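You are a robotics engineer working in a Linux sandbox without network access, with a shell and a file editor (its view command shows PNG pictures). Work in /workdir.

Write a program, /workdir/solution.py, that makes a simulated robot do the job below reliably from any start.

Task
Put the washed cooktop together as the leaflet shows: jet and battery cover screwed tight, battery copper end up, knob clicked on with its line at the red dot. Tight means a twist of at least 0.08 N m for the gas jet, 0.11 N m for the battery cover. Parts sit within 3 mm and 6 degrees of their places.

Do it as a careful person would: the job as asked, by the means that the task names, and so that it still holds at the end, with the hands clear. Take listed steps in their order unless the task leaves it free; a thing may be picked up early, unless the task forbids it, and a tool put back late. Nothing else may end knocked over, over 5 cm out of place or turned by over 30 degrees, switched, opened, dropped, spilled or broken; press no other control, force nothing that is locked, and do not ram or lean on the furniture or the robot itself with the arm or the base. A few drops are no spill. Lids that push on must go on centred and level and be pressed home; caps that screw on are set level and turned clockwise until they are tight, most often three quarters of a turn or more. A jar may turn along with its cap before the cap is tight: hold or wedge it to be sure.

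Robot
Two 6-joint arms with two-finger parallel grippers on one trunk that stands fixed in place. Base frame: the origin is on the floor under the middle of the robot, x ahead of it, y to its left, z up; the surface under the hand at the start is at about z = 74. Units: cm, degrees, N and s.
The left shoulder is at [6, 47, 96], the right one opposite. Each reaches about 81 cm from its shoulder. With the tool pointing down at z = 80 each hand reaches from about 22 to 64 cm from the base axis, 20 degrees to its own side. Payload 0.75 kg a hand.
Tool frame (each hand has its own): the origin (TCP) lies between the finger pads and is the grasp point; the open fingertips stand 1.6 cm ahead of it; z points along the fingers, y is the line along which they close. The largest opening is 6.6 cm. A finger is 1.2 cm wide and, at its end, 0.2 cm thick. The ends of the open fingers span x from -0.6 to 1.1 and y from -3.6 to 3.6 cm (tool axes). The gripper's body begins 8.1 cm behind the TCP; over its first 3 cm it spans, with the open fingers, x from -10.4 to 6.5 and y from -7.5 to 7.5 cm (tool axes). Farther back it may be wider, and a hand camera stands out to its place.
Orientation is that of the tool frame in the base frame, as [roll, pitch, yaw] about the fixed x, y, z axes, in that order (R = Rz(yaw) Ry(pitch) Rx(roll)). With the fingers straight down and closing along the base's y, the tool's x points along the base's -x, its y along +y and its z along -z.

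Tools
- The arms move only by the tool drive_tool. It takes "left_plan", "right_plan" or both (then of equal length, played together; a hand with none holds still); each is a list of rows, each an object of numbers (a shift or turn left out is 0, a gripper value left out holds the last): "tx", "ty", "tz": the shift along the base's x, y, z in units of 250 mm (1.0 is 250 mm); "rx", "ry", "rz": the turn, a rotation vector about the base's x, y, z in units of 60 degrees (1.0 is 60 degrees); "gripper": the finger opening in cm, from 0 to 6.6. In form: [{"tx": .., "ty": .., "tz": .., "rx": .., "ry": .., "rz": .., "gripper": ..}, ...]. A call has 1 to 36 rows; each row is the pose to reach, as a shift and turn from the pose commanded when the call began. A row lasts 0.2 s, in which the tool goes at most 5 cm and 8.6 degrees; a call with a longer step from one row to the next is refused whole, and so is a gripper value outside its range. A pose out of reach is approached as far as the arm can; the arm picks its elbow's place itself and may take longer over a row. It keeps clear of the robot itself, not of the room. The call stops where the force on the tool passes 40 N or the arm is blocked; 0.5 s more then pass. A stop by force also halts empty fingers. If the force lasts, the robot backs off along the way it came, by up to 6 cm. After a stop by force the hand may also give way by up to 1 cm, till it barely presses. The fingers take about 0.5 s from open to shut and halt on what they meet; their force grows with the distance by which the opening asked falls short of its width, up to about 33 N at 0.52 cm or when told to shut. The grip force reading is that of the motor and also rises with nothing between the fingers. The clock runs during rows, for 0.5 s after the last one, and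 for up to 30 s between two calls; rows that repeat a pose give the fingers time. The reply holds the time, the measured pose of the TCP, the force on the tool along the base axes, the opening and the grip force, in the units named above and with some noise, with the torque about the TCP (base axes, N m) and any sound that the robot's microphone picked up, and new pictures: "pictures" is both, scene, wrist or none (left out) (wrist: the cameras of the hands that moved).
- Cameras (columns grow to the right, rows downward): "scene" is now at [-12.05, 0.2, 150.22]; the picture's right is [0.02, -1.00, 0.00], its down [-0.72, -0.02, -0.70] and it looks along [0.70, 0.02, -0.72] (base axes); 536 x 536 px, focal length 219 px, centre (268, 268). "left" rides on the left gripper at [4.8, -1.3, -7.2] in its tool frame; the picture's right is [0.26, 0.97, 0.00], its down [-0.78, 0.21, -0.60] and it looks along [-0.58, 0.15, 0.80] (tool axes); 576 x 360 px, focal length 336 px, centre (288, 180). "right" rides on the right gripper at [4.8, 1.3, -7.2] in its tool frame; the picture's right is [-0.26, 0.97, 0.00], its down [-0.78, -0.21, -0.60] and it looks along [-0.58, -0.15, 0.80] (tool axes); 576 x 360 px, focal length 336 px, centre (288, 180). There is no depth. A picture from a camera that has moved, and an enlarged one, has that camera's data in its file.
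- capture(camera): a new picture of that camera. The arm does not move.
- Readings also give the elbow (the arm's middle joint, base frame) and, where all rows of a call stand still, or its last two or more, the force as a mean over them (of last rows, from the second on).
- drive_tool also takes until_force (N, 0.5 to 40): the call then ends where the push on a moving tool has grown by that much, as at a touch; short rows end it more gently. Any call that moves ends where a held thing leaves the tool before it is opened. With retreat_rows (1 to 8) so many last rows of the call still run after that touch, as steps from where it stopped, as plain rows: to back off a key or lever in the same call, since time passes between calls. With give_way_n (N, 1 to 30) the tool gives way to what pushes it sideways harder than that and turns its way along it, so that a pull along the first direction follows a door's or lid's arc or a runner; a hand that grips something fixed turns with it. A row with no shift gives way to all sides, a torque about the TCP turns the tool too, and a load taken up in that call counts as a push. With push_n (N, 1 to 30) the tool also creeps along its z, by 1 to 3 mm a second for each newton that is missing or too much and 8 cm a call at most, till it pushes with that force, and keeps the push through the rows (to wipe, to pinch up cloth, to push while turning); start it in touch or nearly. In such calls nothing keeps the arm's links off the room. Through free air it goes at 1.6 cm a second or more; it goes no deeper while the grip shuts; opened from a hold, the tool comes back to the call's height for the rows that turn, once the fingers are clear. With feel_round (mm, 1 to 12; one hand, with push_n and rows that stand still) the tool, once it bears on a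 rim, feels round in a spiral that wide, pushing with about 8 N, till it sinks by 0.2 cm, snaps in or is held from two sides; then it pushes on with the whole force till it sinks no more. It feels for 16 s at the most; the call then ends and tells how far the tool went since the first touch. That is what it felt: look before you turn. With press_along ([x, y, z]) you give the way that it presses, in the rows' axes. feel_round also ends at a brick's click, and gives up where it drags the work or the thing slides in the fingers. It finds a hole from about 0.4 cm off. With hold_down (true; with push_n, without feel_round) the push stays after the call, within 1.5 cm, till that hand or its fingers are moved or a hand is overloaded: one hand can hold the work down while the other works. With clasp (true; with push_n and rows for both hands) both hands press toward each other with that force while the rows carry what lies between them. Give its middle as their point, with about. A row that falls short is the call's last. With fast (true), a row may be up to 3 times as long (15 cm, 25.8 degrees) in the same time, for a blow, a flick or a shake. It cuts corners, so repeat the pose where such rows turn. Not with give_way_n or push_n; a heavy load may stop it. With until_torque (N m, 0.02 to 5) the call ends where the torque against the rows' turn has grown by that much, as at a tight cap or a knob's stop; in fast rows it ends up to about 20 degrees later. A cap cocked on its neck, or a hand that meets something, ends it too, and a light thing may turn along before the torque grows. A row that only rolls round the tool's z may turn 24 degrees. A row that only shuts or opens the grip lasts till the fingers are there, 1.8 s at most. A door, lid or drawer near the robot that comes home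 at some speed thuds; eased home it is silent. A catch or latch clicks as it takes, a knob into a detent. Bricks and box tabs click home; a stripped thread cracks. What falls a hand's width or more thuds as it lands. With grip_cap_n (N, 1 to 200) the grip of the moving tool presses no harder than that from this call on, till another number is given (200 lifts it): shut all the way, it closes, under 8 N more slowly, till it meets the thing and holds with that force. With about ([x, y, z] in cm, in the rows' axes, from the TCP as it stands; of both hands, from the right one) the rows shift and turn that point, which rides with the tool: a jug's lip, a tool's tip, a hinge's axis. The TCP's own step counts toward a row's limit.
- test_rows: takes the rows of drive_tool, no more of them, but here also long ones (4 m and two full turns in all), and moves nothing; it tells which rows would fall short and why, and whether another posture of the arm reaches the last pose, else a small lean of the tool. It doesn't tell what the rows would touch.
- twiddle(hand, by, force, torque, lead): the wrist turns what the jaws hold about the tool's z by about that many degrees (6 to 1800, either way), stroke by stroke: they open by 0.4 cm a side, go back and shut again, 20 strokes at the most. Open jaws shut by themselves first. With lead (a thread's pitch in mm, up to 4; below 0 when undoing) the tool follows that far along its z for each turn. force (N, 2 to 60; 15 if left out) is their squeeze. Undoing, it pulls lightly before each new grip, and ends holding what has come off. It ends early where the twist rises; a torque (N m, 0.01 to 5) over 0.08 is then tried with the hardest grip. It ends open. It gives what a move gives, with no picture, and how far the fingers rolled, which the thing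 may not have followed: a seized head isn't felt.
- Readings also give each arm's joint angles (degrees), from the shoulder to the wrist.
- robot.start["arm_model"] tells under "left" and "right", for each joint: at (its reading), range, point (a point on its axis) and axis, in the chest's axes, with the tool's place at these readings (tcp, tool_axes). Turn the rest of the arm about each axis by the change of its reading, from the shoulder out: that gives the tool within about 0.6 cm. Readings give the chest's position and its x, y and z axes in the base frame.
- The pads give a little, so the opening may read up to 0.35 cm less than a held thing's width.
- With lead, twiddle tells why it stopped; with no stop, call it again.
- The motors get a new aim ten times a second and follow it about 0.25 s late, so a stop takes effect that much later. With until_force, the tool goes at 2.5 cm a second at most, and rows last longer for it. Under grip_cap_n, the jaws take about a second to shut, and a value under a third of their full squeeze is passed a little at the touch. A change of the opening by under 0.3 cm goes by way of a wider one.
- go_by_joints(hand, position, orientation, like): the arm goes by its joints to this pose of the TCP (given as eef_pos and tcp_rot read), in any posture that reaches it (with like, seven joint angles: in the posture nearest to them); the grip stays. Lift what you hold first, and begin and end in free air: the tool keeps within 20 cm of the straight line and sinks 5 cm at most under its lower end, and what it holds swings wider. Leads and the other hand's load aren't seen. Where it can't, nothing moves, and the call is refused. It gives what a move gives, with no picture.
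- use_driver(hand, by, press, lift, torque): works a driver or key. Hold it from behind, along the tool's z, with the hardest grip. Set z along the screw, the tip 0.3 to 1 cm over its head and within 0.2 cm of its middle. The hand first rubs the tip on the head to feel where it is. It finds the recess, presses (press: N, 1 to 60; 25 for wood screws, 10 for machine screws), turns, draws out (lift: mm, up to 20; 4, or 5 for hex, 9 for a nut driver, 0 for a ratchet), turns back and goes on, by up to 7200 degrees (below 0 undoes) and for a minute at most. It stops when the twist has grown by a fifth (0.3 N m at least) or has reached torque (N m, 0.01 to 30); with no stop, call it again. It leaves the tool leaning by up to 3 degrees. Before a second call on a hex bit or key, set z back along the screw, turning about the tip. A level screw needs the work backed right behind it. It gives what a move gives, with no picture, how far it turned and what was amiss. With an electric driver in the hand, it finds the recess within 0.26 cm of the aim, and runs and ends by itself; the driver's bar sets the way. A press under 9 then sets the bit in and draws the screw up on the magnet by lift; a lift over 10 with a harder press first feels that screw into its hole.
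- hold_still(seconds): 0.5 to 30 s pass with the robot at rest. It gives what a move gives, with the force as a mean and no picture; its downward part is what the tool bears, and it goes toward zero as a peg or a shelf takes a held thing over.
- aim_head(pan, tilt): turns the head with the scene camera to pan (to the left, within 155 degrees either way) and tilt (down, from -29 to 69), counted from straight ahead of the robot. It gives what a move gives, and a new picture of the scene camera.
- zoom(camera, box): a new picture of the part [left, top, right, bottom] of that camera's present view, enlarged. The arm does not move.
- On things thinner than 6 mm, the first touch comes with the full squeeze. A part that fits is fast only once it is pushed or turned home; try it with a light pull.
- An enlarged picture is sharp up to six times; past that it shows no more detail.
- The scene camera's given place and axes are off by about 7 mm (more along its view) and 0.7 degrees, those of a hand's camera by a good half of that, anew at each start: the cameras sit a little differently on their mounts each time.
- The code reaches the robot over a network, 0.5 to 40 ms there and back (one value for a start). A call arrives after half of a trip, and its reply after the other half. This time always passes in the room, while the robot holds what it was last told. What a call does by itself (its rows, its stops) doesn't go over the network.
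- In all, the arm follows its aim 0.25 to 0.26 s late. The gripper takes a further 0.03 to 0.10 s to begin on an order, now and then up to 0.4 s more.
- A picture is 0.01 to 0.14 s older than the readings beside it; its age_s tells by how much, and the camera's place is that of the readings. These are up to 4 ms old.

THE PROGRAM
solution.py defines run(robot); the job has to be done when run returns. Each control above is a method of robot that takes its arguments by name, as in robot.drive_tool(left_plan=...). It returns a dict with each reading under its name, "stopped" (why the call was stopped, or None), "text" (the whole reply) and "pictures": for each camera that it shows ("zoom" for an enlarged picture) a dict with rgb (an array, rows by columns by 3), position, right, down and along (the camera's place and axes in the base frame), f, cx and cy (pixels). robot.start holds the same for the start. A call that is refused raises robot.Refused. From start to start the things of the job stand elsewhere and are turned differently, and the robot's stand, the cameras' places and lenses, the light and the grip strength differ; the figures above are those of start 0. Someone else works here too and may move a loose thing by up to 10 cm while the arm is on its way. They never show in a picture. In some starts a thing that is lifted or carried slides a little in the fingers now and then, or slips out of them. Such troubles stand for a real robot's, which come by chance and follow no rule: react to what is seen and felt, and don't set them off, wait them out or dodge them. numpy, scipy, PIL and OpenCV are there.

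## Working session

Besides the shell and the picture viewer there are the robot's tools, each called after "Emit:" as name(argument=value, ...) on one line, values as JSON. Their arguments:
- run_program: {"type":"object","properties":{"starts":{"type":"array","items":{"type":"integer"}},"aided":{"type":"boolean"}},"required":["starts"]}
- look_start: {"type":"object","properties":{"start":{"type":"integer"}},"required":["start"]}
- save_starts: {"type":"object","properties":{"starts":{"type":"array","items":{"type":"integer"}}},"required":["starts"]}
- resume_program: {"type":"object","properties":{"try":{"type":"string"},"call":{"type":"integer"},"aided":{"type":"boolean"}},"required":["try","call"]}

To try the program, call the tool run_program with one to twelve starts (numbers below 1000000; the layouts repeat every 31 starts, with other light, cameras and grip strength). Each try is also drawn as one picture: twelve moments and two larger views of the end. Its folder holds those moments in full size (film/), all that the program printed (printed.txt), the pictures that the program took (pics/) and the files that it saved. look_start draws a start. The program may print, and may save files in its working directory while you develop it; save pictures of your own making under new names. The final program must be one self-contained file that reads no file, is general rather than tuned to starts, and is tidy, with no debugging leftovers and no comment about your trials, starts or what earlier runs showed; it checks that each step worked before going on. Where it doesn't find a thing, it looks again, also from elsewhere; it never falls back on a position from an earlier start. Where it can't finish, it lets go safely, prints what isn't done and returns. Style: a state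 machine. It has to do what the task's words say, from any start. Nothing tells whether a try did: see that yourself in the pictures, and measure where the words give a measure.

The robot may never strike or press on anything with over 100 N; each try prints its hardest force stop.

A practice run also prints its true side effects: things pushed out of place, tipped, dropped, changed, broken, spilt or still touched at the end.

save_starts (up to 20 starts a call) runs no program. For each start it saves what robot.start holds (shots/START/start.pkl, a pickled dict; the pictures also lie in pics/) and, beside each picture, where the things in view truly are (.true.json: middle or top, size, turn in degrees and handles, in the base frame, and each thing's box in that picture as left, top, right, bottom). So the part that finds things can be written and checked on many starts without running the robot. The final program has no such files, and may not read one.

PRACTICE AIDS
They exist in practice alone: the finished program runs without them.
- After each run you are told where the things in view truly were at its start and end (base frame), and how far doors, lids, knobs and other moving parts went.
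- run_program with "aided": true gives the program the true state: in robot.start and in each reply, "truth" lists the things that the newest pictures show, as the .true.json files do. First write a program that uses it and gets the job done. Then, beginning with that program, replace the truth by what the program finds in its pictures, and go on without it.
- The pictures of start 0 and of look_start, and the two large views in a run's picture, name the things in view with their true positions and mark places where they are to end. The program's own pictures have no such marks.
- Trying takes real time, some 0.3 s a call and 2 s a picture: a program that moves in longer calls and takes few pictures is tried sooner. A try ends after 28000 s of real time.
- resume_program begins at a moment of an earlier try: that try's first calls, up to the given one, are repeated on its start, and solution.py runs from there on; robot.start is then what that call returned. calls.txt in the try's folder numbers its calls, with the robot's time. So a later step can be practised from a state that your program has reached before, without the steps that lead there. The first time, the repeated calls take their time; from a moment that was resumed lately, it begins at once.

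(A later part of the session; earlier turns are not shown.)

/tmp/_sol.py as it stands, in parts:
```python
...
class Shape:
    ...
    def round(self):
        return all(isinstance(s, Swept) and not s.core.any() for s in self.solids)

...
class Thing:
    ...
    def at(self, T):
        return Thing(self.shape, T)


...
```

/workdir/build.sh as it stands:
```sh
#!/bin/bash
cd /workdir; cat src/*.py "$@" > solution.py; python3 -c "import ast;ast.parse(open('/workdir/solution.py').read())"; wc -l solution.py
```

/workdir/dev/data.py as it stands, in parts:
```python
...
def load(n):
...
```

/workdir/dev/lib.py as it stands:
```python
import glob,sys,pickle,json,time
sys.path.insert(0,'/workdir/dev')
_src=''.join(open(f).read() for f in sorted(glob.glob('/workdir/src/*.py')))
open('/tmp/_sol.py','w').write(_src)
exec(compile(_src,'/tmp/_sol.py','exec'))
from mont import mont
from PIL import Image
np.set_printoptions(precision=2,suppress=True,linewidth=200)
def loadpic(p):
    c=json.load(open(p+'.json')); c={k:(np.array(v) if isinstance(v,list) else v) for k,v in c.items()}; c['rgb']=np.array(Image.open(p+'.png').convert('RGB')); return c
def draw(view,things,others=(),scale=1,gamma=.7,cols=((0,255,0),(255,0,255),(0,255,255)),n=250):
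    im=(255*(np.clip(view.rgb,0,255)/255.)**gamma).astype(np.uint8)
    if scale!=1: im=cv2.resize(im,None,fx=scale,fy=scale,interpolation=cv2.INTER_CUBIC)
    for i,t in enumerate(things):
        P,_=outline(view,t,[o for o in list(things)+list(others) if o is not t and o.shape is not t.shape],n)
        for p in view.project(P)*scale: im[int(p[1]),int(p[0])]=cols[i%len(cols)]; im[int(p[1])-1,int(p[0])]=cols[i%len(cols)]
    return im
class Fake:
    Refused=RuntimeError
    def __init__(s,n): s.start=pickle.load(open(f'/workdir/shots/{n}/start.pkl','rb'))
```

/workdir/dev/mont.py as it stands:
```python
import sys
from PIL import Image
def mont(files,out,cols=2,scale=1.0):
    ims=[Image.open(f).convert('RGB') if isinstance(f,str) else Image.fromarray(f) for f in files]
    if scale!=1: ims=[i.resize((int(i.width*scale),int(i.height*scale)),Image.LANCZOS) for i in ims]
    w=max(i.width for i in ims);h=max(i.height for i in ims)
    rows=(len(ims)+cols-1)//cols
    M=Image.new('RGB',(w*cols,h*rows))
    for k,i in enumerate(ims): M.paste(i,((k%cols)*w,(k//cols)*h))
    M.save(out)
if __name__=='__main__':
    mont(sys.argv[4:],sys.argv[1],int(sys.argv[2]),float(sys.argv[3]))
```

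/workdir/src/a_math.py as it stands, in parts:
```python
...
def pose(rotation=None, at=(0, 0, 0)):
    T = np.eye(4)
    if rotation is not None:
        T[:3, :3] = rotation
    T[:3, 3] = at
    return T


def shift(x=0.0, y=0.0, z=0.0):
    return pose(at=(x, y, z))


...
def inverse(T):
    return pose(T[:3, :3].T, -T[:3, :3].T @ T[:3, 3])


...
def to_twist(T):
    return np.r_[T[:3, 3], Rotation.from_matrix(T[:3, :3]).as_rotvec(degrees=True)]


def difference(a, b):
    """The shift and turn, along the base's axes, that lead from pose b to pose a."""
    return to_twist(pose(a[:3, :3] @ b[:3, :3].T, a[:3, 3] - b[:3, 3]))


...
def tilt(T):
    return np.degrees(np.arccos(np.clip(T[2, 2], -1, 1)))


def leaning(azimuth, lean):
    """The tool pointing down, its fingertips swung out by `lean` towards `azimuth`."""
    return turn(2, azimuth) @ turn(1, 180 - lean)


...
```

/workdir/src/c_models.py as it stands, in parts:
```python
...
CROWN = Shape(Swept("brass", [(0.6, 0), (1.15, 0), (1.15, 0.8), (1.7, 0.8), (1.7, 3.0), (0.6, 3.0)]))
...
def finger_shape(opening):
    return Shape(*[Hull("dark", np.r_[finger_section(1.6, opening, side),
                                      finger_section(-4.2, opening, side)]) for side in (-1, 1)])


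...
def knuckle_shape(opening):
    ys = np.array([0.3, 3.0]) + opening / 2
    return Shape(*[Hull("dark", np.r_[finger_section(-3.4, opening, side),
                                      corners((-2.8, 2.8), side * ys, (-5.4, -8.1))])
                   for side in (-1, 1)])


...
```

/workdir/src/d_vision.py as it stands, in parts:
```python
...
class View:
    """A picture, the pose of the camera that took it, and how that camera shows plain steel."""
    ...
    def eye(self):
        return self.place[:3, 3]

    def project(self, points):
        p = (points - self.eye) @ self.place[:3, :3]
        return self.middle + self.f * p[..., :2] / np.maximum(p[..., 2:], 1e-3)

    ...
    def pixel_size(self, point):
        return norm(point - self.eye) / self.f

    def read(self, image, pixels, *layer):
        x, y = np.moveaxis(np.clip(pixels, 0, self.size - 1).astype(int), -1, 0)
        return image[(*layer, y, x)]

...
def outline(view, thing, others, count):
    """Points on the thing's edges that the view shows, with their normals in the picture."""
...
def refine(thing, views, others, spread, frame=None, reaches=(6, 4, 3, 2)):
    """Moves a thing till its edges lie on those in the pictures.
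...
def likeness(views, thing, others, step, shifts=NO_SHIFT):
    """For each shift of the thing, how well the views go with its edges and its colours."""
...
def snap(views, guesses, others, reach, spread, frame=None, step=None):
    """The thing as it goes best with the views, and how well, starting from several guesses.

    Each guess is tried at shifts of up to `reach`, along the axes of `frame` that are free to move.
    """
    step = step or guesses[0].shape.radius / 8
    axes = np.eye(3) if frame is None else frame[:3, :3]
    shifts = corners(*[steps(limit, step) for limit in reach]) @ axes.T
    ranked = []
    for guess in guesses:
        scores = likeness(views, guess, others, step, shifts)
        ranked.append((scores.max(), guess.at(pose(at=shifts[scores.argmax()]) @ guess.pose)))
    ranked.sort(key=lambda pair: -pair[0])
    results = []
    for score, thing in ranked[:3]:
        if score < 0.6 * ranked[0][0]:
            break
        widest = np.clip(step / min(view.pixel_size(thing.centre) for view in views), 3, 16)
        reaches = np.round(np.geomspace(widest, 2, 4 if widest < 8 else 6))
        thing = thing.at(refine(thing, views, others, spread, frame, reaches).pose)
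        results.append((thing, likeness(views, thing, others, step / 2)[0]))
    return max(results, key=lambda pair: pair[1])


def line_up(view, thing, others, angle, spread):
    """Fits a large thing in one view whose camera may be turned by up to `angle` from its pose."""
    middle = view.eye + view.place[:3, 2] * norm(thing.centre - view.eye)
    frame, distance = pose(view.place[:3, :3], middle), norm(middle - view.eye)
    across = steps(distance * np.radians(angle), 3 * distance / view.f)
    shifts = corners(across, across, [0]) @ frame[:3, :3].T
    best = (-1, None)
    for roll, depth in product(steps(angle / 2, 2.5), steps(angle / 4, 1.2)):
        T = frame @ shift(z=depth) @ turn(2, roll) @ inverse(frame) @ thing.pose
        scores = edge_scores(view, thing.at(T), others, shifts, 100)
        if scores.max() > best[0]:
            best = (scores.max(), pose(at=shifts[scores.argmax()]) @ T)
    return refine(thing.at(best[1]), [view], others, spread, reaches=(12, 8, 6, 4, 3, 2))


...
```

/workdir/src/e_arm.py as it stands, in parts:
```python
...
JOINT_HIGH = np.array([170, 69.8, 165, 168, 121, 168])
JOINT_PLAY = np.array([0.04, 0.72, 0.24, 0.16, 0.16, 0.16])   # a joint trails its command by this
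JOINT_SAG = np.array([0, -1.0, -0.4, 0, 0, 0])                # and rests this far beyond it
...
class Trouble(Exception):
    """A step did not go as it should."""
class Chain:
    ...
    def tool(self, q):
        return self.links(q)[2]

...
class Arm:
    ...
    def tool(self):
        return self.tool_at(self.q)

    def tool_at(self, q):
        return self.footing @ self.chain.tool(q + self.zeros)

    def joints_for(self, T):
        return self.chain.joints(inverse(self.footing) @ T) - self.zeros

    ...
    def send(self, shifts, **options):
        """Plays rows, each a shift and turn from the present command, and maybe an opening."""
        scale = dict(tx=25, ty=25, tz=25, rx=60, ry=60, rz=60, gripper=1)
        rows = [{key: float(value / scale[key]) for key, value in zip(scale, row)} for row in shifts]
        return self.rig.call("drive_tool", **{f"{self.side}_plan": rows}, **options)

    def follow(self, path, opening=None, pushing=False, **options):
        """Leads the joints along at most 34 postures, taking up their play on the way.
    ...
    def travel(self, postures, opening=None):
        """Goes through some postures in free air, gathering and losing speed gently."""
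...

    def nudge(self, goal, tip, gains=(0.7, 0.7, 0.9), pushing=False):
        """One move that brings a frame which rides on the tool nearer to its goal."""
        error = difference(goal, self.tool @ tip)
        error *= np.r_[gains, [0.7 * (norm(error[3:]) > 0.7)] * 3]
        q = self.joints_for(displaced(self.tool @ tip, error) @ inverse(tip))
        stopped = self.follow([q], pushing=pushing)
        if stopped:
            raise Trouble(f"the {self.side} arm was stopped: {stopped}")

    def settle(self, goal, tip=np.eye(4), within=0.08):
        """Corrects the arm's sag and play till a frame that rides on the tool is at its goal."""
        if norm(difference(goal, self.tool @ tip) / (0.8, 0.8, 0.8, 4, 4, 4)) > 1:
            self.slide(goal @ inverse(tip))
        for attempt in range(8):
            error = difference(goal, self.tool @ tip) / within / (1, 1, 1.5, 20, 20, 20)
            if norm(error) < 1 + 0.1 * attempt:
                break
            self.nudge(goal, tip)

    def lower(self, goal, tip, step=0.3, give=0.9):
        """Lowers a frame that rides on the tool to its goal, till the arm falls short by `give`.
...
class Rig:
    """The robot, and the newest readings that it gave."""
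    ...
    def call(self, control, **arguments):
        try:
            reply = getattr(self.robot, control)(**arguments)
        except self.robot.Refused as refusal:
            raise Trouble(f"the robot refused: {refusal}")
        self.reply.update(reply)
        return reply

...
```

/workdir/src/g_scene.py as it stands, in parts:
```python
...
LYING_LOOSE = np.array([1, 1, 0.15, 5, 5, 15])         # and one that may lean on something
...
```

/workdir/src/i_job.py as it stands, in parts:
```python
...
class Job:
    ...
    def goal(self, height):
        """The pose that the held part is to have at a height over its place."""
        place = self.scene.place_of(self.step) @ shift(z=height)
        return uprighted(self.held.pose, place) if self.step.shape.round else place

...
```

```bash
cd /workdir/runs/013_start4 && grep -v -e push -e '  reg' trace.txt | sed 's/o0[0-9]*_//; s/.jpg//' | cut -c1-170 | head -110
```

```text
   0.0 CALIBRATE drip guard
 126.2   W [45.08 -1.41 80.8   0.    0.    1.56]
 126.2   cpu 19.96
 126.2 SURVEY drip guard
 126.2   found [('support', [33.0, -25.8, 78.6], 0), ('support', [39.0, -25.6, 78.6], 0), ('support', [45.0, -25.3, 78.6], 0), ('support', [33.5, -38.8, 78.6], 0), ('supp
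 126.2   cpu 11.17
 126.2 CHOOSE drip guard
 145.5   snap choose_guard score 0.56 moved [-0.04 -0.08 -0.04 -0.17 -0.62 -0.  ] at [50.09 34.5  75.21] tilt 0.64
 145.5 PICK drip guard left pinch0 lean13 az107 cost0.1
 155.0   snap pick_guard score 0.39 moved [ 0.08 -0.01  0.02  0.72  0.54  0.01] at [50.18 34.47 75.23] tilt 0.56
 159.7   settle left [ 0.07 -0.06 -0.04 -0.    0.08  0.  ] dt 1.4
 160.6   grip left 0 -> 0.31 21.9 
 162.7 CARRY drip guard
 169.9 ALIGN drip guard left pinch0 lean13 az-8 cost0.0
 178.7   snap align_guard score 0.38 moved [ 0.01  0.36  0.31  0.96 -1.3  -0.02] at [45.01 -0.88 84.59] tilt 1.79
 178.7   snap align_guard score 0.38 moved [  0.6    2.6   -0.59  45.01 -12.51   0.27] at [45.05 -0.76 84.62] tilt 0.79
 185.9   settle left [ 0.03  0.03 -0.06 -0.4   0.12 -0.11] dt 7.2
 185.9   snap align_guard score 0.39 moved [-0.07  0.04  0.01 -1.01 -0.16  0.  ] at [45.05 -1.32 84.09] tilt 1.4
 185.9   snap align_guard score 0.4 moved [  0.36   2.1   -0.62  43.84 -11.07   0.14] at [45.04 -1.28 84.12] tilt 1.94
 188.9   settle left [ 0.02  0.06  0.03 -0.15 -0.12  0.  ] dt 3.0
 188.9 INSERT drip guard
 197.3 CHECK drip guard
 199.4   grip left 1.3 -> 1.33 0.1 
 201.3   snap check_guard score 0.41 moved [ 0.01  0.06 -0.1   0.19 -0.24  0.  ] at [45.15 -1.5  81.64] tilt 0.45
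 201.3 CHOOSE burner cup
 215.9   snap choose_cup score 0.36 moved [ 0.03 -0.04  0.04 -0.46 -0.21 -0.  ] at [32.55 20.2  76.34] tilt 0.5
 215.9 PICK burner cup left pinch0 lean18 az18 cost0.2
 224.6   snap pick_cup score 0.29 moved [ 0.02 -0.02 -0.02  0.11  0.04  0.  ] at [32.58 20.18 76.32] tilt 0.38
 233.0   settle left [ 0.03  0.09 -0.05  0.32 -0.15  0.14] dt 4.1
 234.2   grip left 0 -> 5.67 22.9 
 236.3 CARRY burner cup
 241.8 ALIGN burner cup left pinch0 lean17 az-48 cost0.0
 249.9   snap align_cup score 0.28 moved [-0.02 -0.01  0.11  0.32 -0.04 -0.  ] at [45.09 -1.43 85.75] tilt 0.53
 249.9   snap align_cup score 0.28 moved [-1.3   1.44 -0.68 36.38 31.68 -0.03] at [45.09 -1.43 85.75] tilt 0.55
 255.7   settle left [ 0.01  0.05 -0.05  0.38  0.25  0.03] dt 5.8
 255.7 INSERT burner cup
 266.0 CHECK burner cup
 268.5   grip left 6.6 -> 6.6 0.1 
 270.4   snap check_cup score 0.29 moved [ 0.1  -0.03 -0.12  0.13 -0.65  0.  ] at [45.17 -1.46 82.7 ] tilt 0.65
 270.4 CHOOSE flame ring
 286.2   snap choose_ring score 0.48 moved [ 0.04 -0.05  0.    0.3   0.04 -0.  ] at [36.66 40.11 75.1 ] tilt 0.31
 286.2 PICK flame ring left pinch0 lean18 az69 cost0.3
 295.5   snap pick_ring score 0.52 moved [ 0.01  0.01 -0.03 -0.28  0.3   0.  ] at [36.67 40.12 75.07] tilt 0.34
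 306.7   settle left [ 0.06  0.06 -0.03  0.23 -0.21  0.25] dt 6.9
 307.8   grip left 0 -> 5.58 22.8 
 310.0 CARRY flame ring
 316.6 ALIGN flame ring left pinch0 lean17 az-48 cost0.0
 324.7   snap align_ring score 0.51 moved [ 0.05 -0.12  0.27 -0.72 -0.38  0.  ] at [44.98 -1.52 86.61] tilt 0.4
 328.0   settle left [ 0.05  0.01 -0.02 -0.44 -0.24 -0.54] dt 3.3
 328.0 INSERT flame ring
 334.6 CHECK flame ring
 337.5   grip left 6.6 -> 6.6 0.1 
 339.4   snap check_ring score 0.54 moved [-0.05  0.11 -0.22  0.55  0.27  0.  ] at [45.15 -1.39 84.71] tilt 0.16
 339.4 CHOOSE burner crown
 352.8   snap choose_crown score 0.51 moved [-0.   -0.01 -0.    0.27 -0.08 -0.  ] at [42.43 20.52 75.9 ] tilt 0.28
 352.8 PICK burner crown left pinch0 lean17 az-78 cost0.1
 359.4   snap pick_crown score 0.52 moved [ 0.   -0.01 -0.02 -0.03  0.02  0.  ] at [42.44 20.51 75.88] tilt 0.25
 365.0   settle left [ 0.06 -0.07  0.   -0.17 -0.23 -0.02] dt 4.2
 366.1   grip left 0 -> 3.32 23.0 
 368.2 CARRY burner crown
 373.4 ALIGN burner crown left pinch0 lean17 az-48 cost0.1
 381.4   snap align_crown score 0.55 moved [-0.06  0.08  0.    0.23  0.78 -0.  ] at [45.14 -1.47 88.14] tilt 0.51
 389.3   settle left [ 0.16 -0.17  0.33 -0.29 -0.3   0.03] dt 7.9
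 389.3 INSERT burner crown
 402.9 ALIGN burner crown left pinch0 lean17 az-48 cost0.1
 408.4   snap align_crown score 0.52 moved [-0.05  0.11 -0.16  0.6  -1.04  0.01] at [45.13 -1.4  87.94] tilt 1.69
 416.3   settle left [-0.02  0.04 -0.07 -0.62 -0.25 -0.09] dt 7.9
 416.3 INSERT burner crown
 422.8 CHECK burner crown
 424.9   grip left 4.5 -> 4.5 0.0 
 426.8   snap check_crown score 0.49 moved [-0.03 -0.06 -0.13 -0.02 -0.17 -0.  ] at [45.08 -1.29 85.32] tilt 0.33
 426.8 CHOOSE burner cap
 440.0   snap choose_cap score 0.6 moved [-0.22  0.43 -0.27 22.4   9.44  1.48] at [ 53.36 -45.03  74.84] tilt 3.87
 440.0 PICK burner cap right pinch0 lean8 az-179 cost0.9
 446.4   snap pick_cap score 0.6 moved [-0.    0.03  0.01 -0.07 -0.05 -0.  ] at [ 53.35 -44.99  74.85] tilt 3.93
 449.2   settle right [-0.01 -0.01  0.02 -0.08  0.17  0.  ] dt 1.3
 450.8   grip right 0 -> 3.56 22.7 
 453.0 CARRY burner cap
 459.8 ALIGN burner cap right pinch0 lean12 az81 cost0.4
 466.8   snap align_cap score 0.29 moved [-0.28 -0.12  0.35 -3.63  5.38 -0.04] at [44.89 -1.44 89.36] tilt 7.1
 466.8   snap align_cap score 0.35 moved [-0.21  0.93 -0.21 43.19  0.15 -7.71] at [44.87 -1.48 89.24] tilt 10.86
 473.7   settle right [-0.05  0.02  0.09 -0.35  0.15 -0.18] dt 6.9
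 473.7   snap align_cap score 0.38 moved [-0.02 -0.06  0.03 -3.96  2.9  -0.01] at [45.06 -1.39 88.52] tilt 5.28
 473.7   snap align_cap score 0.52 moved [  0.09   1.1   -0.1   56.52  -3.21 -10.92] at [45.07 -1.33 88.8 ] tilt 15.38
 480.5   settle right [-0.05  0.06  0.    0.37 -0.09  0.32] dt 6.8
 480.5   snap align_cap score 0.52 moved [-0.02 -0.01  0.    0.21  0.52  0.  ] at [45.02 -1.37 88.4 ] tilt 0.72
 483.7   settle right [ 0.03 -0.04  0.02  0.37  0.02 -0.55] dt 3.2
 483.7 INSERT burner cap
 488.4 ALIGN burner cap right pinch0 lean12 az81 cost0.4
 493.4   snap align_cap score 0.5 moved [-0.05 -0.09 -0.18  0.35  0.52  0.  ] at [45.03 -1.38 88.53] tilt 0.83
 495.7   settle right [ 0.01 -0.01 -0.08  0.3  -0.07 -0.15] dt 2.3
 495.7 INSERT burner cap
 501.3 ALIGN burner cap right pinch0 lean12 az81 cost0.4
 508.1   snap align_cap score 0.5 moved [-0.02  0.08 -0.02  1.33  0.39  0.02] at [44.98 -1.36 88.43] tilt 2.01
 516.1   settle right [ 0.02 -0.06 -0.14 -0.6  -0.29 -0.05] dt 8.0
 516.1 INSERT burner cap
 521.0 ALIGN burner cap right pinch0 lean12 az81 cost0.4
 527.6   snap align_cap score 0.47 moved [-0.07  0.01  0.06 -0.95  0.84 -0.02] at [45.09 -1.33 88.7 ] tilt 1.47
 535.6   settle right [-0.02 -0.02  0.13 -0.15  0.32  0.16] dt 8.0
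 535.6 INSERT burner cap
 542.1 ALIGN burner cap right pinch0 lean12 az81 cost0.4
 548.9   snap align_cap score 0.47 moved [-0.03  0.01 -0.   -0.48 -0.12 -0.  ] at [45.25 -1.14 88.71] tilt 0.38
 552.2   settle right [-0.02  0.   -0.08  0.26 -0.03 -0.08] dt 3.3
 552.2 INSERT burner cap
 557.8 ALIGN burner cap right pinch0 lean12 az81 cost0.4
 564.6   snap align_cap score 0.48 moved [ 0.14  0.05  0.05  0.42 -2.54 -0.04] at [45.19 -1.26 88.64] tilt 3.36
 567.8   settle right [-0.01  0.06 -0.02  0.33 -0.22  0.07] dt 3.2
 567.8   snap align_cap score 0.52 moved [ 0.01 -0.01  0.12  0.5   1.55  0.01] at [45.11 -1.37 88.5 ] tilt 1.57
 571.9   settle right [ 0.03 -0.04 -0.07  0.11  0.11 -0.51] dt 4.1
 571.9 INSERT burner cap
```

```bash
cd /workdir/runs/013_start4 && awk '$1>386 && $1<403 || $1>483 && $1<502' trace.txt | grep -e push -e settle -e reg | cut -c1-150; ls *.jpg | tr '\n' ' ' | cut -c1-900; python3 /workdir/dev/mont.py /tmp/a.png 1 0.8 o0*choose_cap.jpg o02[5-6]*align_cap.jpg o030*.jpg
```

```text
 389.3   settle left [ 0.16 -0.17  0.33 -0.29 -0.3   0.03] dt 7.9
 390.3    push [ 0.14 -0.16  0.29 -0.52 -0.5  -0.  ] h 2.62 F [ 16.5 -19.9  -0.9] 
 391.2    push [-0.04 -0.19  0.2  -0.53 -0.02  0.06] h 2.57 F [-6.4  8.6 -2.8] 
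 392.1    push [ 0.   -0.22  0.1  -0.76 -0.21  0.06] h 2.42 F [ 12.3 -14.9  -4.1] 
 393.1    push [ 0.07  0.04  0.4  -0.09 -0.38  0.07] h 2.52 F [-12.3  14.8  -2.4] 
 394.0    push [ 0.04  0.03  0.05 -0.21 -0.24  0.4 ] h 2.32 F [-2.   2.9  0.3] 
 395.0    push [ 0.11 -0.09  0.28 -0.43 -0.44  0.4 ] h 2.3 F [ 2.8 -4.   3.5] 
 395.9    push [-0.03 -0.03  0.06 -0.12 -0.03 -0.04] h 2.11 F [-13.3  16.8  -2.3] 
 396.8    push [-0.01 -0.14  0.18 -0.33 -0.09  0.03] h 1.99 F [ 1.  -3.1  3.8] 
 397.8    push [-0.01 -0.14 -0.05 -0.49 -0.22  0.03] h 1.69 F [ 15.8 -18.6  -1.6] 
 398.7    push [ 0.06 -0.21  0.35 -0.71 -0.42  0.03] h 1.74 F [ 15.1 -19.8  -0.5] 
 399.6    push [-0.06 -0.05  0.15 -0.27 -0.17 -0.04] h 1.64 F [-7.6  8.9 -3.5] 
 400.6    push [ 0.04 -0.11  0.2  -0.5  -0.36 -0.04] h 1.59 F [ 3.3 -5.7  3.8] 
 401.5    push [ 0.1  -0.05  0.26 -0.38 -0.5  -0.17] h 1.6 F [ 11.4 -14.6  -3.2] 
 483.7   settle right [ 0.03 -0.04  0.02  0.37  0.02 -0.55] dt 3.2
 484.6    push [-0.04 -0.    0.17  0.27  0.12  0.01] h 1.29 F [-4.9 -8.   2.2] 
 485.6    push [-0.01  0.03  0.24  0.36 -0.09 -0.01] h 1.28 F [0.2 0.7 7. ] 
 486.5    push [ 0.05  0.12  0.25  0.45 -0.49  0.25] h 1.28 F [ 5.6  7.  11.5] 
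 487.4    push [ 0.04  0.1   0.27  0.36 -0.29 -0.03] h 1.3 F [ -9.  -12.5   1.8] 
 493.4   reg 0.92 [-0.    0.01  0.01]
 493.4   reg 0.86 [0.   0.03 0.02]
 493.4   reg 0.87 [0.   0.01 0.01]
 495.7   settle right [ 0.01 -0.01 -0.08  0.3  -0.07 -0.15] dt 2.3
 496.6    push [-0.01 -0.03  0.09  0.29 -0.07 -0.1 ] h 1.11 F [1.2 1.3 4.9] 
 497.6    push [ 0.04  0.03  0.31  0.39 -0.28 -0.02] h 1.12 F [-1.   0.4  6.2] 
 498.5    push [ 0.12  0.1   0.25  0.48 -0.48  0.17] h 1.12 F [ 2.2  4.8 10.4] 
 499.5    push [ 0.09  0.09  0.28  0.85 -1.1   0.01] h 1.16 F [ 9.8 14.5  3.3] 
 500.4    push [-0.01  0.03  0.22  0.77 -0.7  -0.05] h 1.12 F [ -8.5 -12.6   0.8] 
o001_choose_guard.jpg o002_pick_guard.jpg o003_align_guard.jpg o004_align_guard.jpg o005_align_guard.jpg o006_align_guard.jpg o007_check_guard.jpg o008_choose_cup.jpg o009_pick_cup.jpg o010_align_cup.jpg o011_align_cup.jpg o012_check_cup.jpg o013_choose_ring.jpg o014_pick_ring.jpg o015_align_ring.jpg o016_check_ring.jpg o017_choose_crown.jpg o018_pick_crown.jpg o019_align_crown.jpg o020_align_crown.jpg o021_check_crown.jpg o022_choose_cap.jpg o023_pick_cap.jpg o024_align_cap.jpg o025_align_cap.jpg o026_align_cap.jpg o027_align_cap.jpg o028_align_cap.jpg o029_align_cap.jpg o030_align_cap.jpg o031_align_cap.jpg o032_align_cap.jpg o033_align_cap.jpg o034_align_cap.jpg o035_align_cap.jpg o036_align_cap.jpg 
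```

View /tmp/a.png

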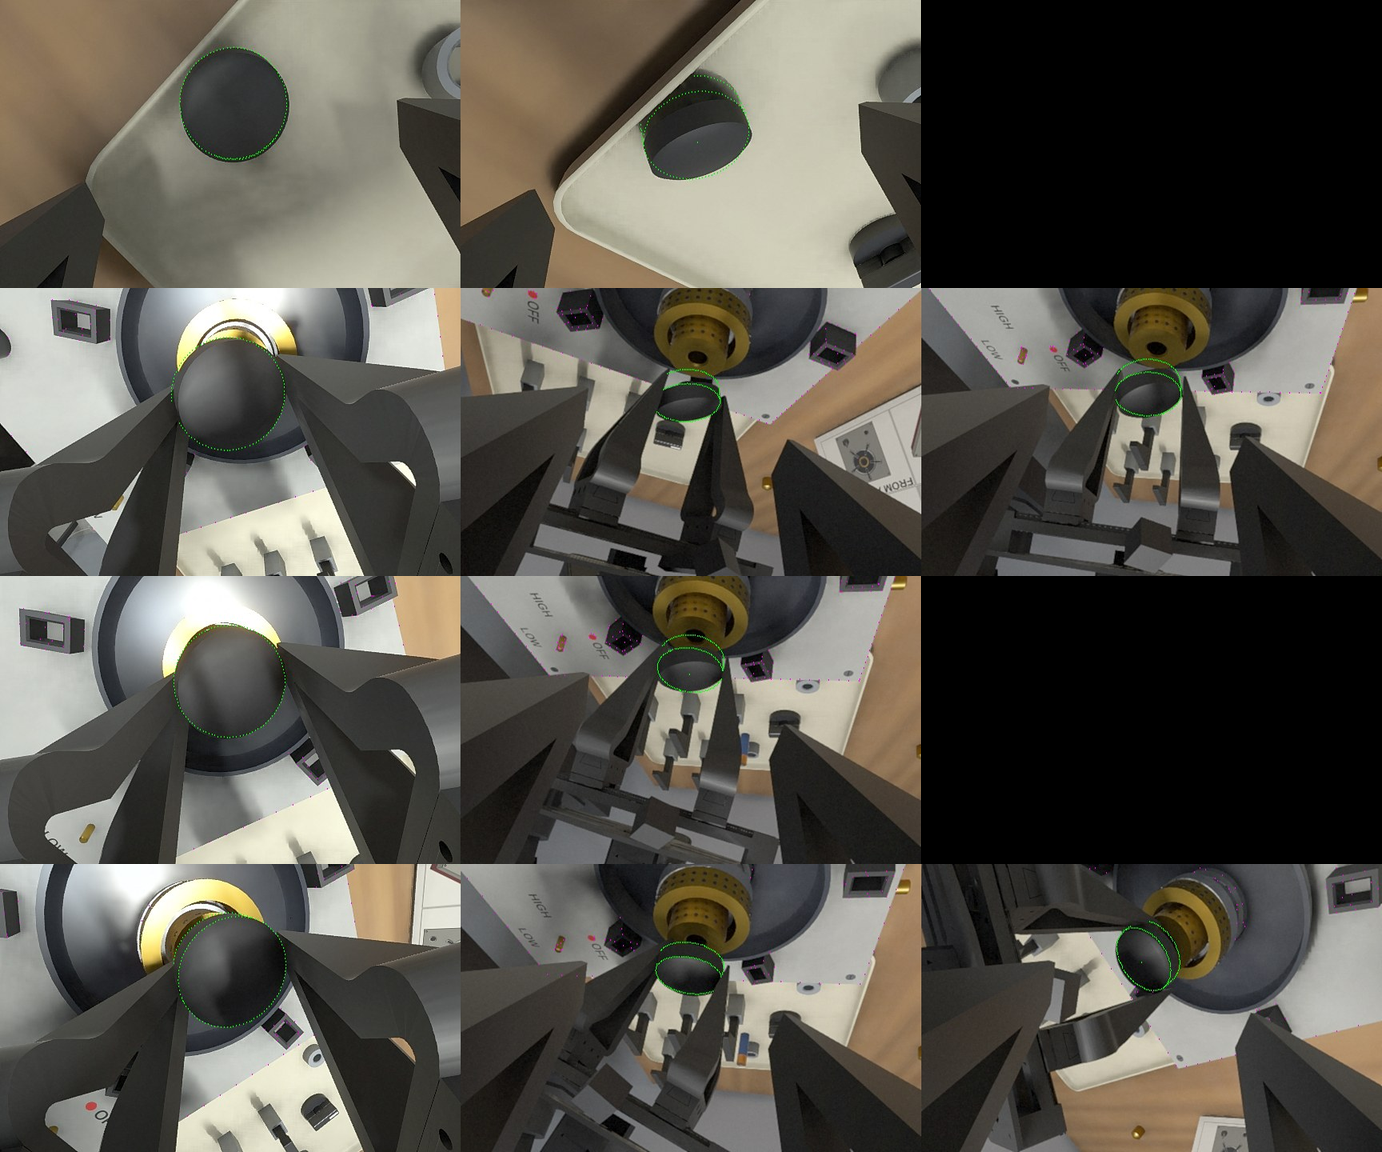

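```bash
cd /workdir && cat > exp/x2.py <<'E'
def run(robot):
    np.set_printoptions(precision=2,suppress=True,linewidth=220)
    rig=Rig(robot); F=open('trace.txt','w')
    for a in rig.arms: a.travel([a.parked])
    a=rig.right; T=shift(50,-2,92)@leaning(45,25); a.travel([a.joints_for(shift(z=5)@T),a.joints_for(T)])
    C=[a.q+a.lag+JOINT_SAG]
    def step(dq,n=2):
        q0=a.q; row=difference(a.chain.tool(C[0]+dq),a.chain.tool(C[0])); C[0]=C[0]+dq
        a.send([row]*n); return a.q-q0
    for k in range(4): print('zero',step(np.zeros(6)),file=F)
    for k in range(2): q0=a.q; rig.call('hold_still',seconds=2); print('hold',a.q-q0,file=F)
    for j in range(6):
        s=[.1,.3,.2,.15,.15,.15][j]; R=np.array([step(np.eye(6)[j]*s*d) for d in [1]*7+[-1]*10+[1]*7])
        print(j,s,R[:,j],'others rms',np.delete(R,j,1).std(0),file=F)
E
./build.sh exp/x2.py
```

```text
1902 solution.py
```

Emit:
run_program(starts=[4], aided=true)

```text
start 4: the program ran to its end; ended at 157 s after 153 calls; force stops 0; side effects: none; picture: runs/014_start4/film.png
truly, at the start (base frame, cm): single-burner cooktop middle [43.0, -1.5, 78.3], turned -89.0 degrees; drip guard middle [50.6, 34.5, 75.2], turned -90.0 degrees; burner cup middle [33.0, 20.2, 76.3], turned 28.0 degrees; flame ring middle [37.1, 40.1, 75.1], turned 176.0 degrees; burner crown middle [42.9, 20.5, 75.9], turned -87.0 degrees; burner cap middle [53.8, -45.0, 75.4], turned 129.0 degrees; pan support finger middle [33.4, -25.8, 78.6], turned -88.0 degrees; pan support finger middle [39.4, -25.6, 78.6], turned -88.0 degrees; pan support finger middle [45.4, -25.3, 78.6], turned -88.0 degrees; pan support finger middle [34.0, -38.8, 78.6], turned -88.0 degrees; pan support finger middle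 [40.0, -38.6, 78.6], turned -88.0 degrees; igniter battery middle [46.1, -37.3, 76.9], turned -51.0 degrees; gas jet middle [71.0, -37.9, 75.0], turned 167.0 degrees; battery cover middle [39.3, 47.9, 75.3], turned 137.0 degrees; gas knob middle [51.7, -31.8, 75.8], turned -82.0 degrees; cream parts tray middle [44.6, 29.0, 74.8], turned -90.0 degrees
truly, at the end (base frame, cm): single-burner cooktop middle [43.0, -1.5, 78.3], turned -89.0 degrees; drip guard middle [50.6, 34.5, 75.2], turned -90.0 degrees; burner cup middle [33.0, 20.2, 76.3], turned 28.0 degrees; flame ring middle [37.1, 40.1, 75.1], turned 176.0 degrees; burner crown middle [42.9, 20.5, 75.9], turned -87.0 degrees; burner cap middle [53.8, -45.0, 75.4], turned 129.0 degrees; pan support finger middle [33.4, -25.8, 78.6], turned -88.0 degrees; pan support finger middle [39.4, -25.6, 78.6], turned -88.0 degrees; pan support finger middle [45.4, -25.3, 78.6], turned -88.0 degrees; pan support finger middle [34.0, -38.8, 78.6], turned -88.0 degrees; pan support finger middle [40.0, -38.6, 78.6], turned -88.0 degrees; igniter battery middle [46.1, -37.3, 76.9], turned -51.0 degrees; battery cover middle [39.3, 47.9, 75.3], turned 137.0 degrees; gas knob middle [51.7, -31.8, 75.8], turned -82.0 degrees; cooktop leaflet middle [80.9, -2.8, 87.3], turned -97.0 degrees; cream parts tray middle [44.2, -32.2, 75.7], turned -88.0 degrees
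```

```bash
cd /workdir; cat runs/014*/trace.txt
```

```text
zero [ 0.01 -0.01  0.07 -0.   -0.06  0.01]
zero [ 0.01 -0.01  0.06 -0.   -0.05  0.01]
zero [ 0.01  0.1  -0.13 -0.01  0.13  0.02]
zero [ 0.    0.01  0.04 -0.   -0.05  0.  ]
hold [ 0.   -0.02  0.12 -0.   -0.1   0.  ]
hold [-0.    0.1  -0.12  0.    0.12 -0.  ]
0 0.1 [ 0.    0.13  0.08  0.05  0.09  0.13  0.05  0.   -0.04  0.02 -0.01 -0.05 -0.2  -0.02 -0.1  -0.05 -0.21  0.    0.    0.03  0.04  0.16  0.12  0.1 ] others rms [0.03 0.07 0.05 0.06 0.12]
1 0.3 [-0.05  0.37 -0.    0.45  0.32  0.32  0.25  0.03 -0.02  0.03  0.02 -0.   -0.1  -0.36 -0.05 -0.48 -0.04  0.   -0.07 -0.    0.02  0.   -0.01  0.24] others rms [0.02 0.14 0.05 0.22 0.09]
2 0.2 [ 0.27 -0.01  0.1   0.73 -0.12  0.2   0.47  0.01 -0.1  -0.56 -0.18 -0.38  0.1  -0.6  -0.46  0.   -0.27  0.41  0.61 -0.13  0.42 -0.18  0.66  0.01] others rms [0.02 0.06 0.08 0.24 0.02]
3 0.15 [ 0.32  0.    0.   -0.    0.52  0.   -0.    0.    0.    0.    0.   -0.65  0.    0.   -0.   -0.19 -0.27  0.01  0.    0.27 -0.01 -0.    0.45 -0.  ] others rms [0.01 0.04 0.18 0.2  0.04]
4 0.15 [ 0.   -0.02  0.14  0.    0.25  0.    0.13  0.18  0.06  0.05  0.13 -0.24 -0.16 -0.74 -0.02  0.03  0.02  0.02  0.    0.03 -0.03 -0.02  0.56 -0.03] others rms [0.01 0.02 0.08 0.12 0.04]
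5 0.15 [ 0.    0.01  0.08  0.    0.48  0.    0.    0.   -0.01 -0.01  0.   -0.51 -0.   -0.01  0.01 -0.51 -0.04  0.   -0.01  0.56  0.   -0.    0.35  0.01] others rms [0.01 0.03 0.08 0.14 0.1 ]
```

```bash
cd /workdir && cat > exp/x2.py <<'E'
def run(robot):
    np.set_printoptions(precision=2,suppress=True,linewidth=220)
    rig=Rig(robot); F=open('trace.txt','w')
    for a in rig.arms: a.travel([a.parked])
    a=rig.right; T=shift(50,-2,92)@leaning(45,25); a.travel([a.joints_for(shift(z=5)@T),a.joints_for(T)])
    C=[a.q+a.lag+JOINT_SAG]; S=[1]
    def step(dq,n=2):
        q0=a.q; row=difference(a.chain.tool(C[0]+dq),a.chain.tool(C[0]))
        if dq[1]: S[0]=np.sign(dq[1])
        dip=difference(a.chain.tool(C[0]+dq-np.eye(6)[1]*.6*S[0]),a.chain.tool(C[0])); C[0]=C[0]+dq
        a.send([dip,row]); return a.q-q0
    for k in range(4): print('zero',step(np.zeros(6)),file=F)
    for j in range(6):
        s=[.1,.3,.2,.15,.15,.15][j]; R=np.array([step(np.eye(6)[j]*s*d) for d in [1]*7+[-1]*10+[1]*(9 if j==1 else 7)])
        print(j,s,R[:,j],'others rms',np.delete(R,j,1).std(0),file=F)
E
./build.sh exp/x2.py
```

```text
1903 solution.py
```

Emit:
run_program(starts=[4], aided=true)

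```text
start 4: the program ran to its end; ended at 156 s after 153 calls; force stops 0; side effects: none; picture: runs/015_start4/film.png
truly, at the start (base frame, cm): single-burner cooktop middle [43.0, -1.5, 78.3], turned -89.0 degrees; drip guard middle [50.6, 34.5, 75.2], turned -90.0 degrees; burner cup middle [33.0, 20.2, 76.3], turned 28.0 degrees; flame ring middle [37.1, 40.1, 75.1], turned 176.0 degrees; burner crown middle [42.9, 20.5, 75.9], turned -87.0 degrees; burner cap middle [53.8, -45.0, 75.4], turned 129.0 degrees; pan support finger middle [33.4, -25.8, 78.6], turned -88.0 degrees; pan support finger middle [39.4, -25.6, 78.6], turned -88.0 degrees; pan support finger middle [45.4, -25.3, 78.6], turned -88.0 degrees; pan support finger middle [34.0, -38.8, 78.6], turned -88.0 degrees; pan support finger middle [40.0, -38.6, 78.6], turned -88.0 degrees; igniter battery middle [46.1, -37.3, 76.9], turned -51.0 degrees; gas jet middle [71.0, -37.9, 75.0], turned 167.0 degrees; battery cover middle [39.3, 47.9, 75.3], turned 137.0 degrees; gas knob middle [51.7, -31.8, 75.8], turned -82.0 degrees; cream parts tray middle [44.6, 29.0, 74.8], turned -90.0 degrees
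truly, at the end (base frame, cm): single-burner cooktop middle [43.0, -1.5, 78.3], turned -89.0 degrees; drip guard middle [50.6, 34.5, 75.2], turned -90.0 degrees; burner cup middle [33.0, 20.2, 76.3], turned 28.0 degrees; flame ring middle [37.1, 40.1, 75.1], turned 176.0 degrees; burner crown middle [42.9, 20.5, 75.9], turned -87.0 degrees; burner cap middle [53.8, -45.0, 75.4], turned 129.0 degrees; pan support finger middle [33.4, -25.8, 78.6], turned -88.0 degrees; pan support finger middle [39.4, -25.6, 78.6], turned -88.0 degrees; pan support finger middle [45.4, -25.3, 78.6], turned -88.0 degrees; pan support finger middle [34.0, -38.8, 78.6], turned -88.0 degrees; pan support finger middle [40.0, -38.6, 78.6], turned -88.0 degrees; igniter battery middle [46.1, -37.3, 76.9], turned -51.0 degrees; battery cover middle [39.3, 47.9, 75.3], turned 137.0 degrees; gas knob middle [51.7, -31.8, 75.8], turned -82.0 degrees; cooktop leaflet middle [80.9, -2.8, 87.3], turned -97.0 degrees; cream parts tray middle [44.2, -32.2, 75.7], turned -88.0 degrees
```

```bash
cd /workdir; cat runs/015*/trace.txt
```

```text
zero [ 0.    0.01  0.97 -0.01 -0.98  0.01]
zero [-0.   -0.04 -0.21  0.01  0.45 -0.01]
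zero [-0.    0.06 -0.24  0.    0.27 -0.  ]
zero [-0.02 -0.07  0.08 -0.11 -0.01  0.05]
0 0.1 [ 0.03  0.05  0.15  0.12  0.03  0.14  0.15  0.   -0.02 -0.05 -0.06 -0.08 -0.18 -0.03 -0.14 -0.07 -0.15  0.04 -0.01  0.01  0.11  0.02  0.22  0.09] others rms [0.05 0.33 0.08 0.29 0.18]
1 0.3 [ 0.02  0.18  0.2   0.41  0.28  0.37  0.2   0.25 -0.01 -0.04  0.03 -0.06 -0.02 -0.1  -0.65 -0.09 -0.19 -0.29  0.04 -0.07 -0.06  0.04  0.2  -0.01  0.41  0.56] others rms [0.02 0.2  0.1  0.25 0.08]
2 0.2 [ 0.28  0.26 -0.18  0.75  0.04  0.18  0.1  -0.25 -0.13 -0.11 -0.34 -0.35 -0.3  -0.15  0.18 -0.19 -0.26 -0.2   0.57 -0.1   0.43 -0.34  0.54  0.77] others rms [0.02 0.06 0.06 0.34 0.06]
3 0.15 [ 0.02  0.3   0.32  0.01  0.26 -0.01  0.32 -0.41  0.01  0.   -0.32 -0.06 -0.25 -0.07 -0.32 -0.   -0.17  0.13 -0.01  0.32 -0.01  0.28 -0.01  0.19] others rms [0.03 0.04 0.19 0.2  0.07]
4 0.15 [ 0.16  0.    0.21 -0.04  0.3   0.17  0.16 -0.36  0.16 -0.   -0.73  0.34 -0.57 -0.31  0.07 -0.24 -0.23  0.58  0.27  0.07  0.18  0.13  0.18  0.1 ] others rms [0.02 0.04 0.19 0.04 0.03]
5 0.15 [-0.18  0.47 -0.    0.35 -0.01  0.    0.2  -0.   -0.15 -0.23  0.06 -0.15 -0.11 -0.42  0.12 -0.38 -0.07 -0.01  0.01  0.37  0.03 -0.01  0.49 -0.  ] others rms [0.01 0.05 0.12 0.17 0.16]
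```

```bash
cd /workdir && cat >> dev/lib.py <<'E'
SH={k.lower():v for k,v in list(globals().items()) if isinstance(v,Shape)}
def dump(f):
    D=pickle.load(open(glob.glob(f)[0],'rb')); D['v']=[View(p,p['place'],p['steel']) for p in D['views']]; S=SH[D['shape']]
    D['g']=[Thing(S,T) for T in D['guesses']]; D['t']=Thing(S,D['found']); D['o']=[Thing(SH[n],T) for n,T in D['things']]
    for side,T,o,q in D['hands']: D['o']+=[Thing(finger_shape(round(o,2)),T),Thing(knuckle_shape(round(o,2)),T)]
    return D
def crop(v,things,others,c,r,size=400,gamma=.6):
    p=v.project(c); h=r/v.pixel_size(c); k=size/(2*h); M=np.array([[k,0,size/2-k*(p[0]-.5)],[0,k,size/2-k*(p[1]-.5)]])
    im=cv2.warpAffine((255*(np.clip(v.rgb,0,255)/255.)**gamma).astype(np.uint8),M,(size,size),flags=cv2.INTER_CUBIC)
    for i,t in enumerate(things):
        P,_=outline(v,t,[o for o in list(things)+list(others) if o is not t],70)
        for u in (v.project(P)-p)*k+size/2: cv2.circle(im,(int(u[0]),int(u[1])),1,((0,255,0),(255,0,255),(0,255,255))[i%3],-1)
    return im
E
python3 - <<'E'
exec(open('/workdir/dev/lib.py').read())
ims=[]
for f in ('o029','o031','o033'):
    D=dump(f'/workdir/runs/013_start4/{f}*.pkl'); print(D['hands'][1][1][:3,3],D['t'].pose[:3,3], to_twist(inverse(D['hands'][1][1])@D['t'].pose))
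    for v in D['v'][1:]: ims.append(crop(v,[D['t']]+[o for o in D['o'] if o.shape is CROWN],D['o'],D['t'].centre-[0,0,1],3.2))
mont(ims[:5],'/tmp/a.png',5,.8)
E
```

```text
[44.88 -1.6  89.49] [45.02 -1.37 87.63] [  0.05  -0.57   1.79  -5.47 170.76  32.71]
[44.98 -1.59 89.64] [45.09 -1.35 87.8 ] [  0.13  -0.65   1.73  -6.21 170.49  34.62]
[45.01 -1.63 89.52] [45.24 -1.24 87.74] [  0.2   -0.54   1.74  -4.68 171.7   30.8 ]
```

View /tmp/a.png

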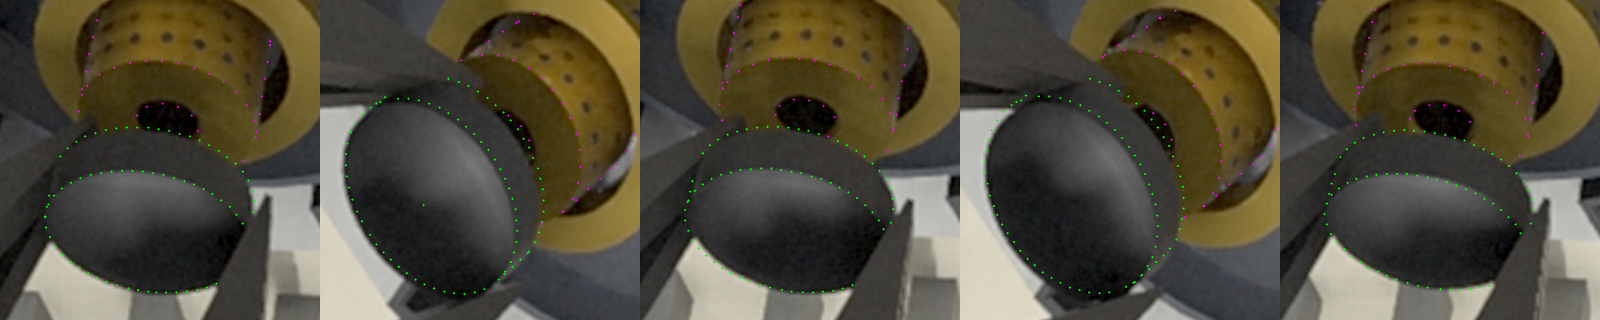

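```bash
cd /workdir && python3 - <<'E'
p='src/d_vision.py'; s=open(p).read()
old=s[s.index('    results = []\n    for score, thing in ranked[:3]'):s.index('def line_up')]
new='''    results = []
    for score, thing in ranked[:4]:
        if score < 0.6 * ranked[0][0]:
            break
        widest = np.clip(step / min(view.pixel_size(thing.centre) for view in views), 3, 16)
        reaches = np.round(np.geomspace(widest, 2, 4 if widest < 8 else 6))
        fit = refine(thing, views, others, spread, frame, reaches)
        thing = thing.at(fit.pose)
        results.append((thing, np.sqrt(fit.agreement * likeness(views, thing, others, step / 2)[0])))
    return max(results, key=lambda pair: pair[1])


'''
s=s.replace(old,new); open(p,'w').write(s)

p='src/e_arm.py'; s=open(p).read()
old=s[s.index('    def nudge(self'):s.index('    def settle(self')]
new='''    def nudge(self, goal, tip, gains=(0.8, 0.8, 0.9), pushing=False):
        """One move that brings a frame which rides on the tool nearer to its goal.

        The wrist does as much of it as it can, since it has less play than shoulder and elbow.
        """
        q, here = self.q, self.tool @ tip
        weights = 1 / np.array([0.03, 0.03, 0.06, 1, 1, 1])
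        slopes = np.array([difference(self.tool_at(q + dq) @ tip, here) for dq in np.eye(6) / 100]).T * 100
        wanted = np.r_[difference(goal, here) * np.r_[gains, 0.7, 0.7, 0.7] * weights, np.zeros(6)]
        for shoulder in (3, 1000):
            system = np.r_[slopes * weights[:, None], np.diag([0, shoulder, 2, 0, 0, 0])]
            dq = np.linalg.lstsq(system, wanted, rcond=None)[0]
            if dq[1] * self.lag[1] > 0 or abs(dq[1]) > 0.17:
                break
        stopped = self.follow([q + dq], pushing=pushing)
        if stopped:
            raise Trouble(f"the {self.side} arm was stopped: {stopped}")

'''
s=s.replace(old,new)
s=s.replace('''            error = difference(goal, self.tool @ tip) / within / (1, 1, 1.5, 20, 20, 20)
''','''            error = difference(goal, self.tool @ tip) / within / (1, 1, 2, 25, 25, 25)
''')
s=s.replace("JOINT_PLAY = np.array([0.04, 0.72, 0.24, 0.16, 0.16, 0.16])","JOINT_PLAY = np.array([0.08, 0.80, 0.22, 0.16, 0.16, 0.16])")
open(p,'w').write(s)
E
cat > /tmp/d1.py <<'E'
exec(open('/workdir/dev/lib.py').read())
for f in sorted(glob.glob('/workdir/runs/013_start4/*.pkl'))[:30]:
    D=dump(f); fit=refine(D['t'],D['v'],D['o'],LYING_LOOSE,reaches=(3,2)); print(f[-22:-4],'%.2f %.2f'%(fit.agreement,likeness(D['v'],D['t'],D['o'],D['t'].shape.radius/16)[0]),end=' | ')
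D=dump('/workdir/runs/013_start4/o022*.pkl')
for g in D['g']:
    t,s=snap(D['v'],[g],D['o'],(1,1,0),LYING_LOOSE); print(t.centre,round(tilt(t.pose)),round(s,2),round(likeness(D['v'],t,D['o'],.12)[0],2))
E
python3 /tmp/d1.py
```

```text
/o001_choose_guard 0.63 0.56 | t4/o002_pick_guard 0.67 0.39 | 4/o003_align_guard 0.62 0.41 | 4/o004_align_guard 0.62 0.44 | 4/o005_align_guard 0.70 0.44 | 4/o006_align_guard 0.75 0.44 | 4/o007_check_guard 0.61 0.46 | t4/o008_choose_cup 0.85 0.36 | art4/o009_pick_cup 0.82 0.29 | rt4/o010_align_cup 0.76 0.28 | rt4/o011_align_cup 0.76 0.28 | rt4/o012_check_cup 0.83 0.27 | 4/o013_choose_ring 0.89 0.48 | rt4/o014_pick_ring 0.99 0.52 | t4/o015_align_ring 0.79 0.51 | t4/o016_check_ring 0.97 0.52 | /o017_choose_crown 0.83 0.51 | t4/o018_pick_crown 0.80 0.52 | 4/o019_align_crown 0.88 0.55 | 4/o020_align_crown 0.79 0.53 | 4/o021_check_crown 0.75 0.49 | t4/o022_choose_cap 0.65 0.60 | art4/o023_pick_cap 0.74 0.60 | rt4/o024_align_cap 0.47 0.31 | rt4/o025_align_cap 0.59 0.35 | rt4/o026_align_cap 0.61 0.38 | rt4/o027_align_cap 0.87 0.52 | rt4/o028_align_cap 0.96 0.51 | rt4/o029_align_cap 0.77 0.50 | rt4/o030_align_cap 0.66 0.50 | [ 53.4  -45.1   75.01] 15 0.61 0.52
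[ 53.36 -44.95  75.21] 4 0.57 0.51
[ 53.27 -44.93  75.32] 16 0.48 0.42
[ 53.3  -45.02  75.41] 20 0.54 0.54
[ 53.33 -45.01  75.37] 25 0.72 0.59
[ 53.33 -45.01  75.37] 24 0.72 0.58
[ 53.24 -45.25  75.25] 17 0.47 0.39
[ 53.41 -44.96  75.31] 14 0.56 0.49
[ 53.41 -44.93  75.28] 18 0.52 0.42
[ 53.41 -44.92  75.33] 19 0.5 0.4
[ 53.39 -44.88  75.37] 22 0.44 0.37
[ 53.34 -44.86  75.42] 21 0.4 0.39
[ 53.33 -44.82  75.3 ] 26 0.42 0.37
[ 53.29 -44.91  75.3 ] 15 0.49 0.4
```

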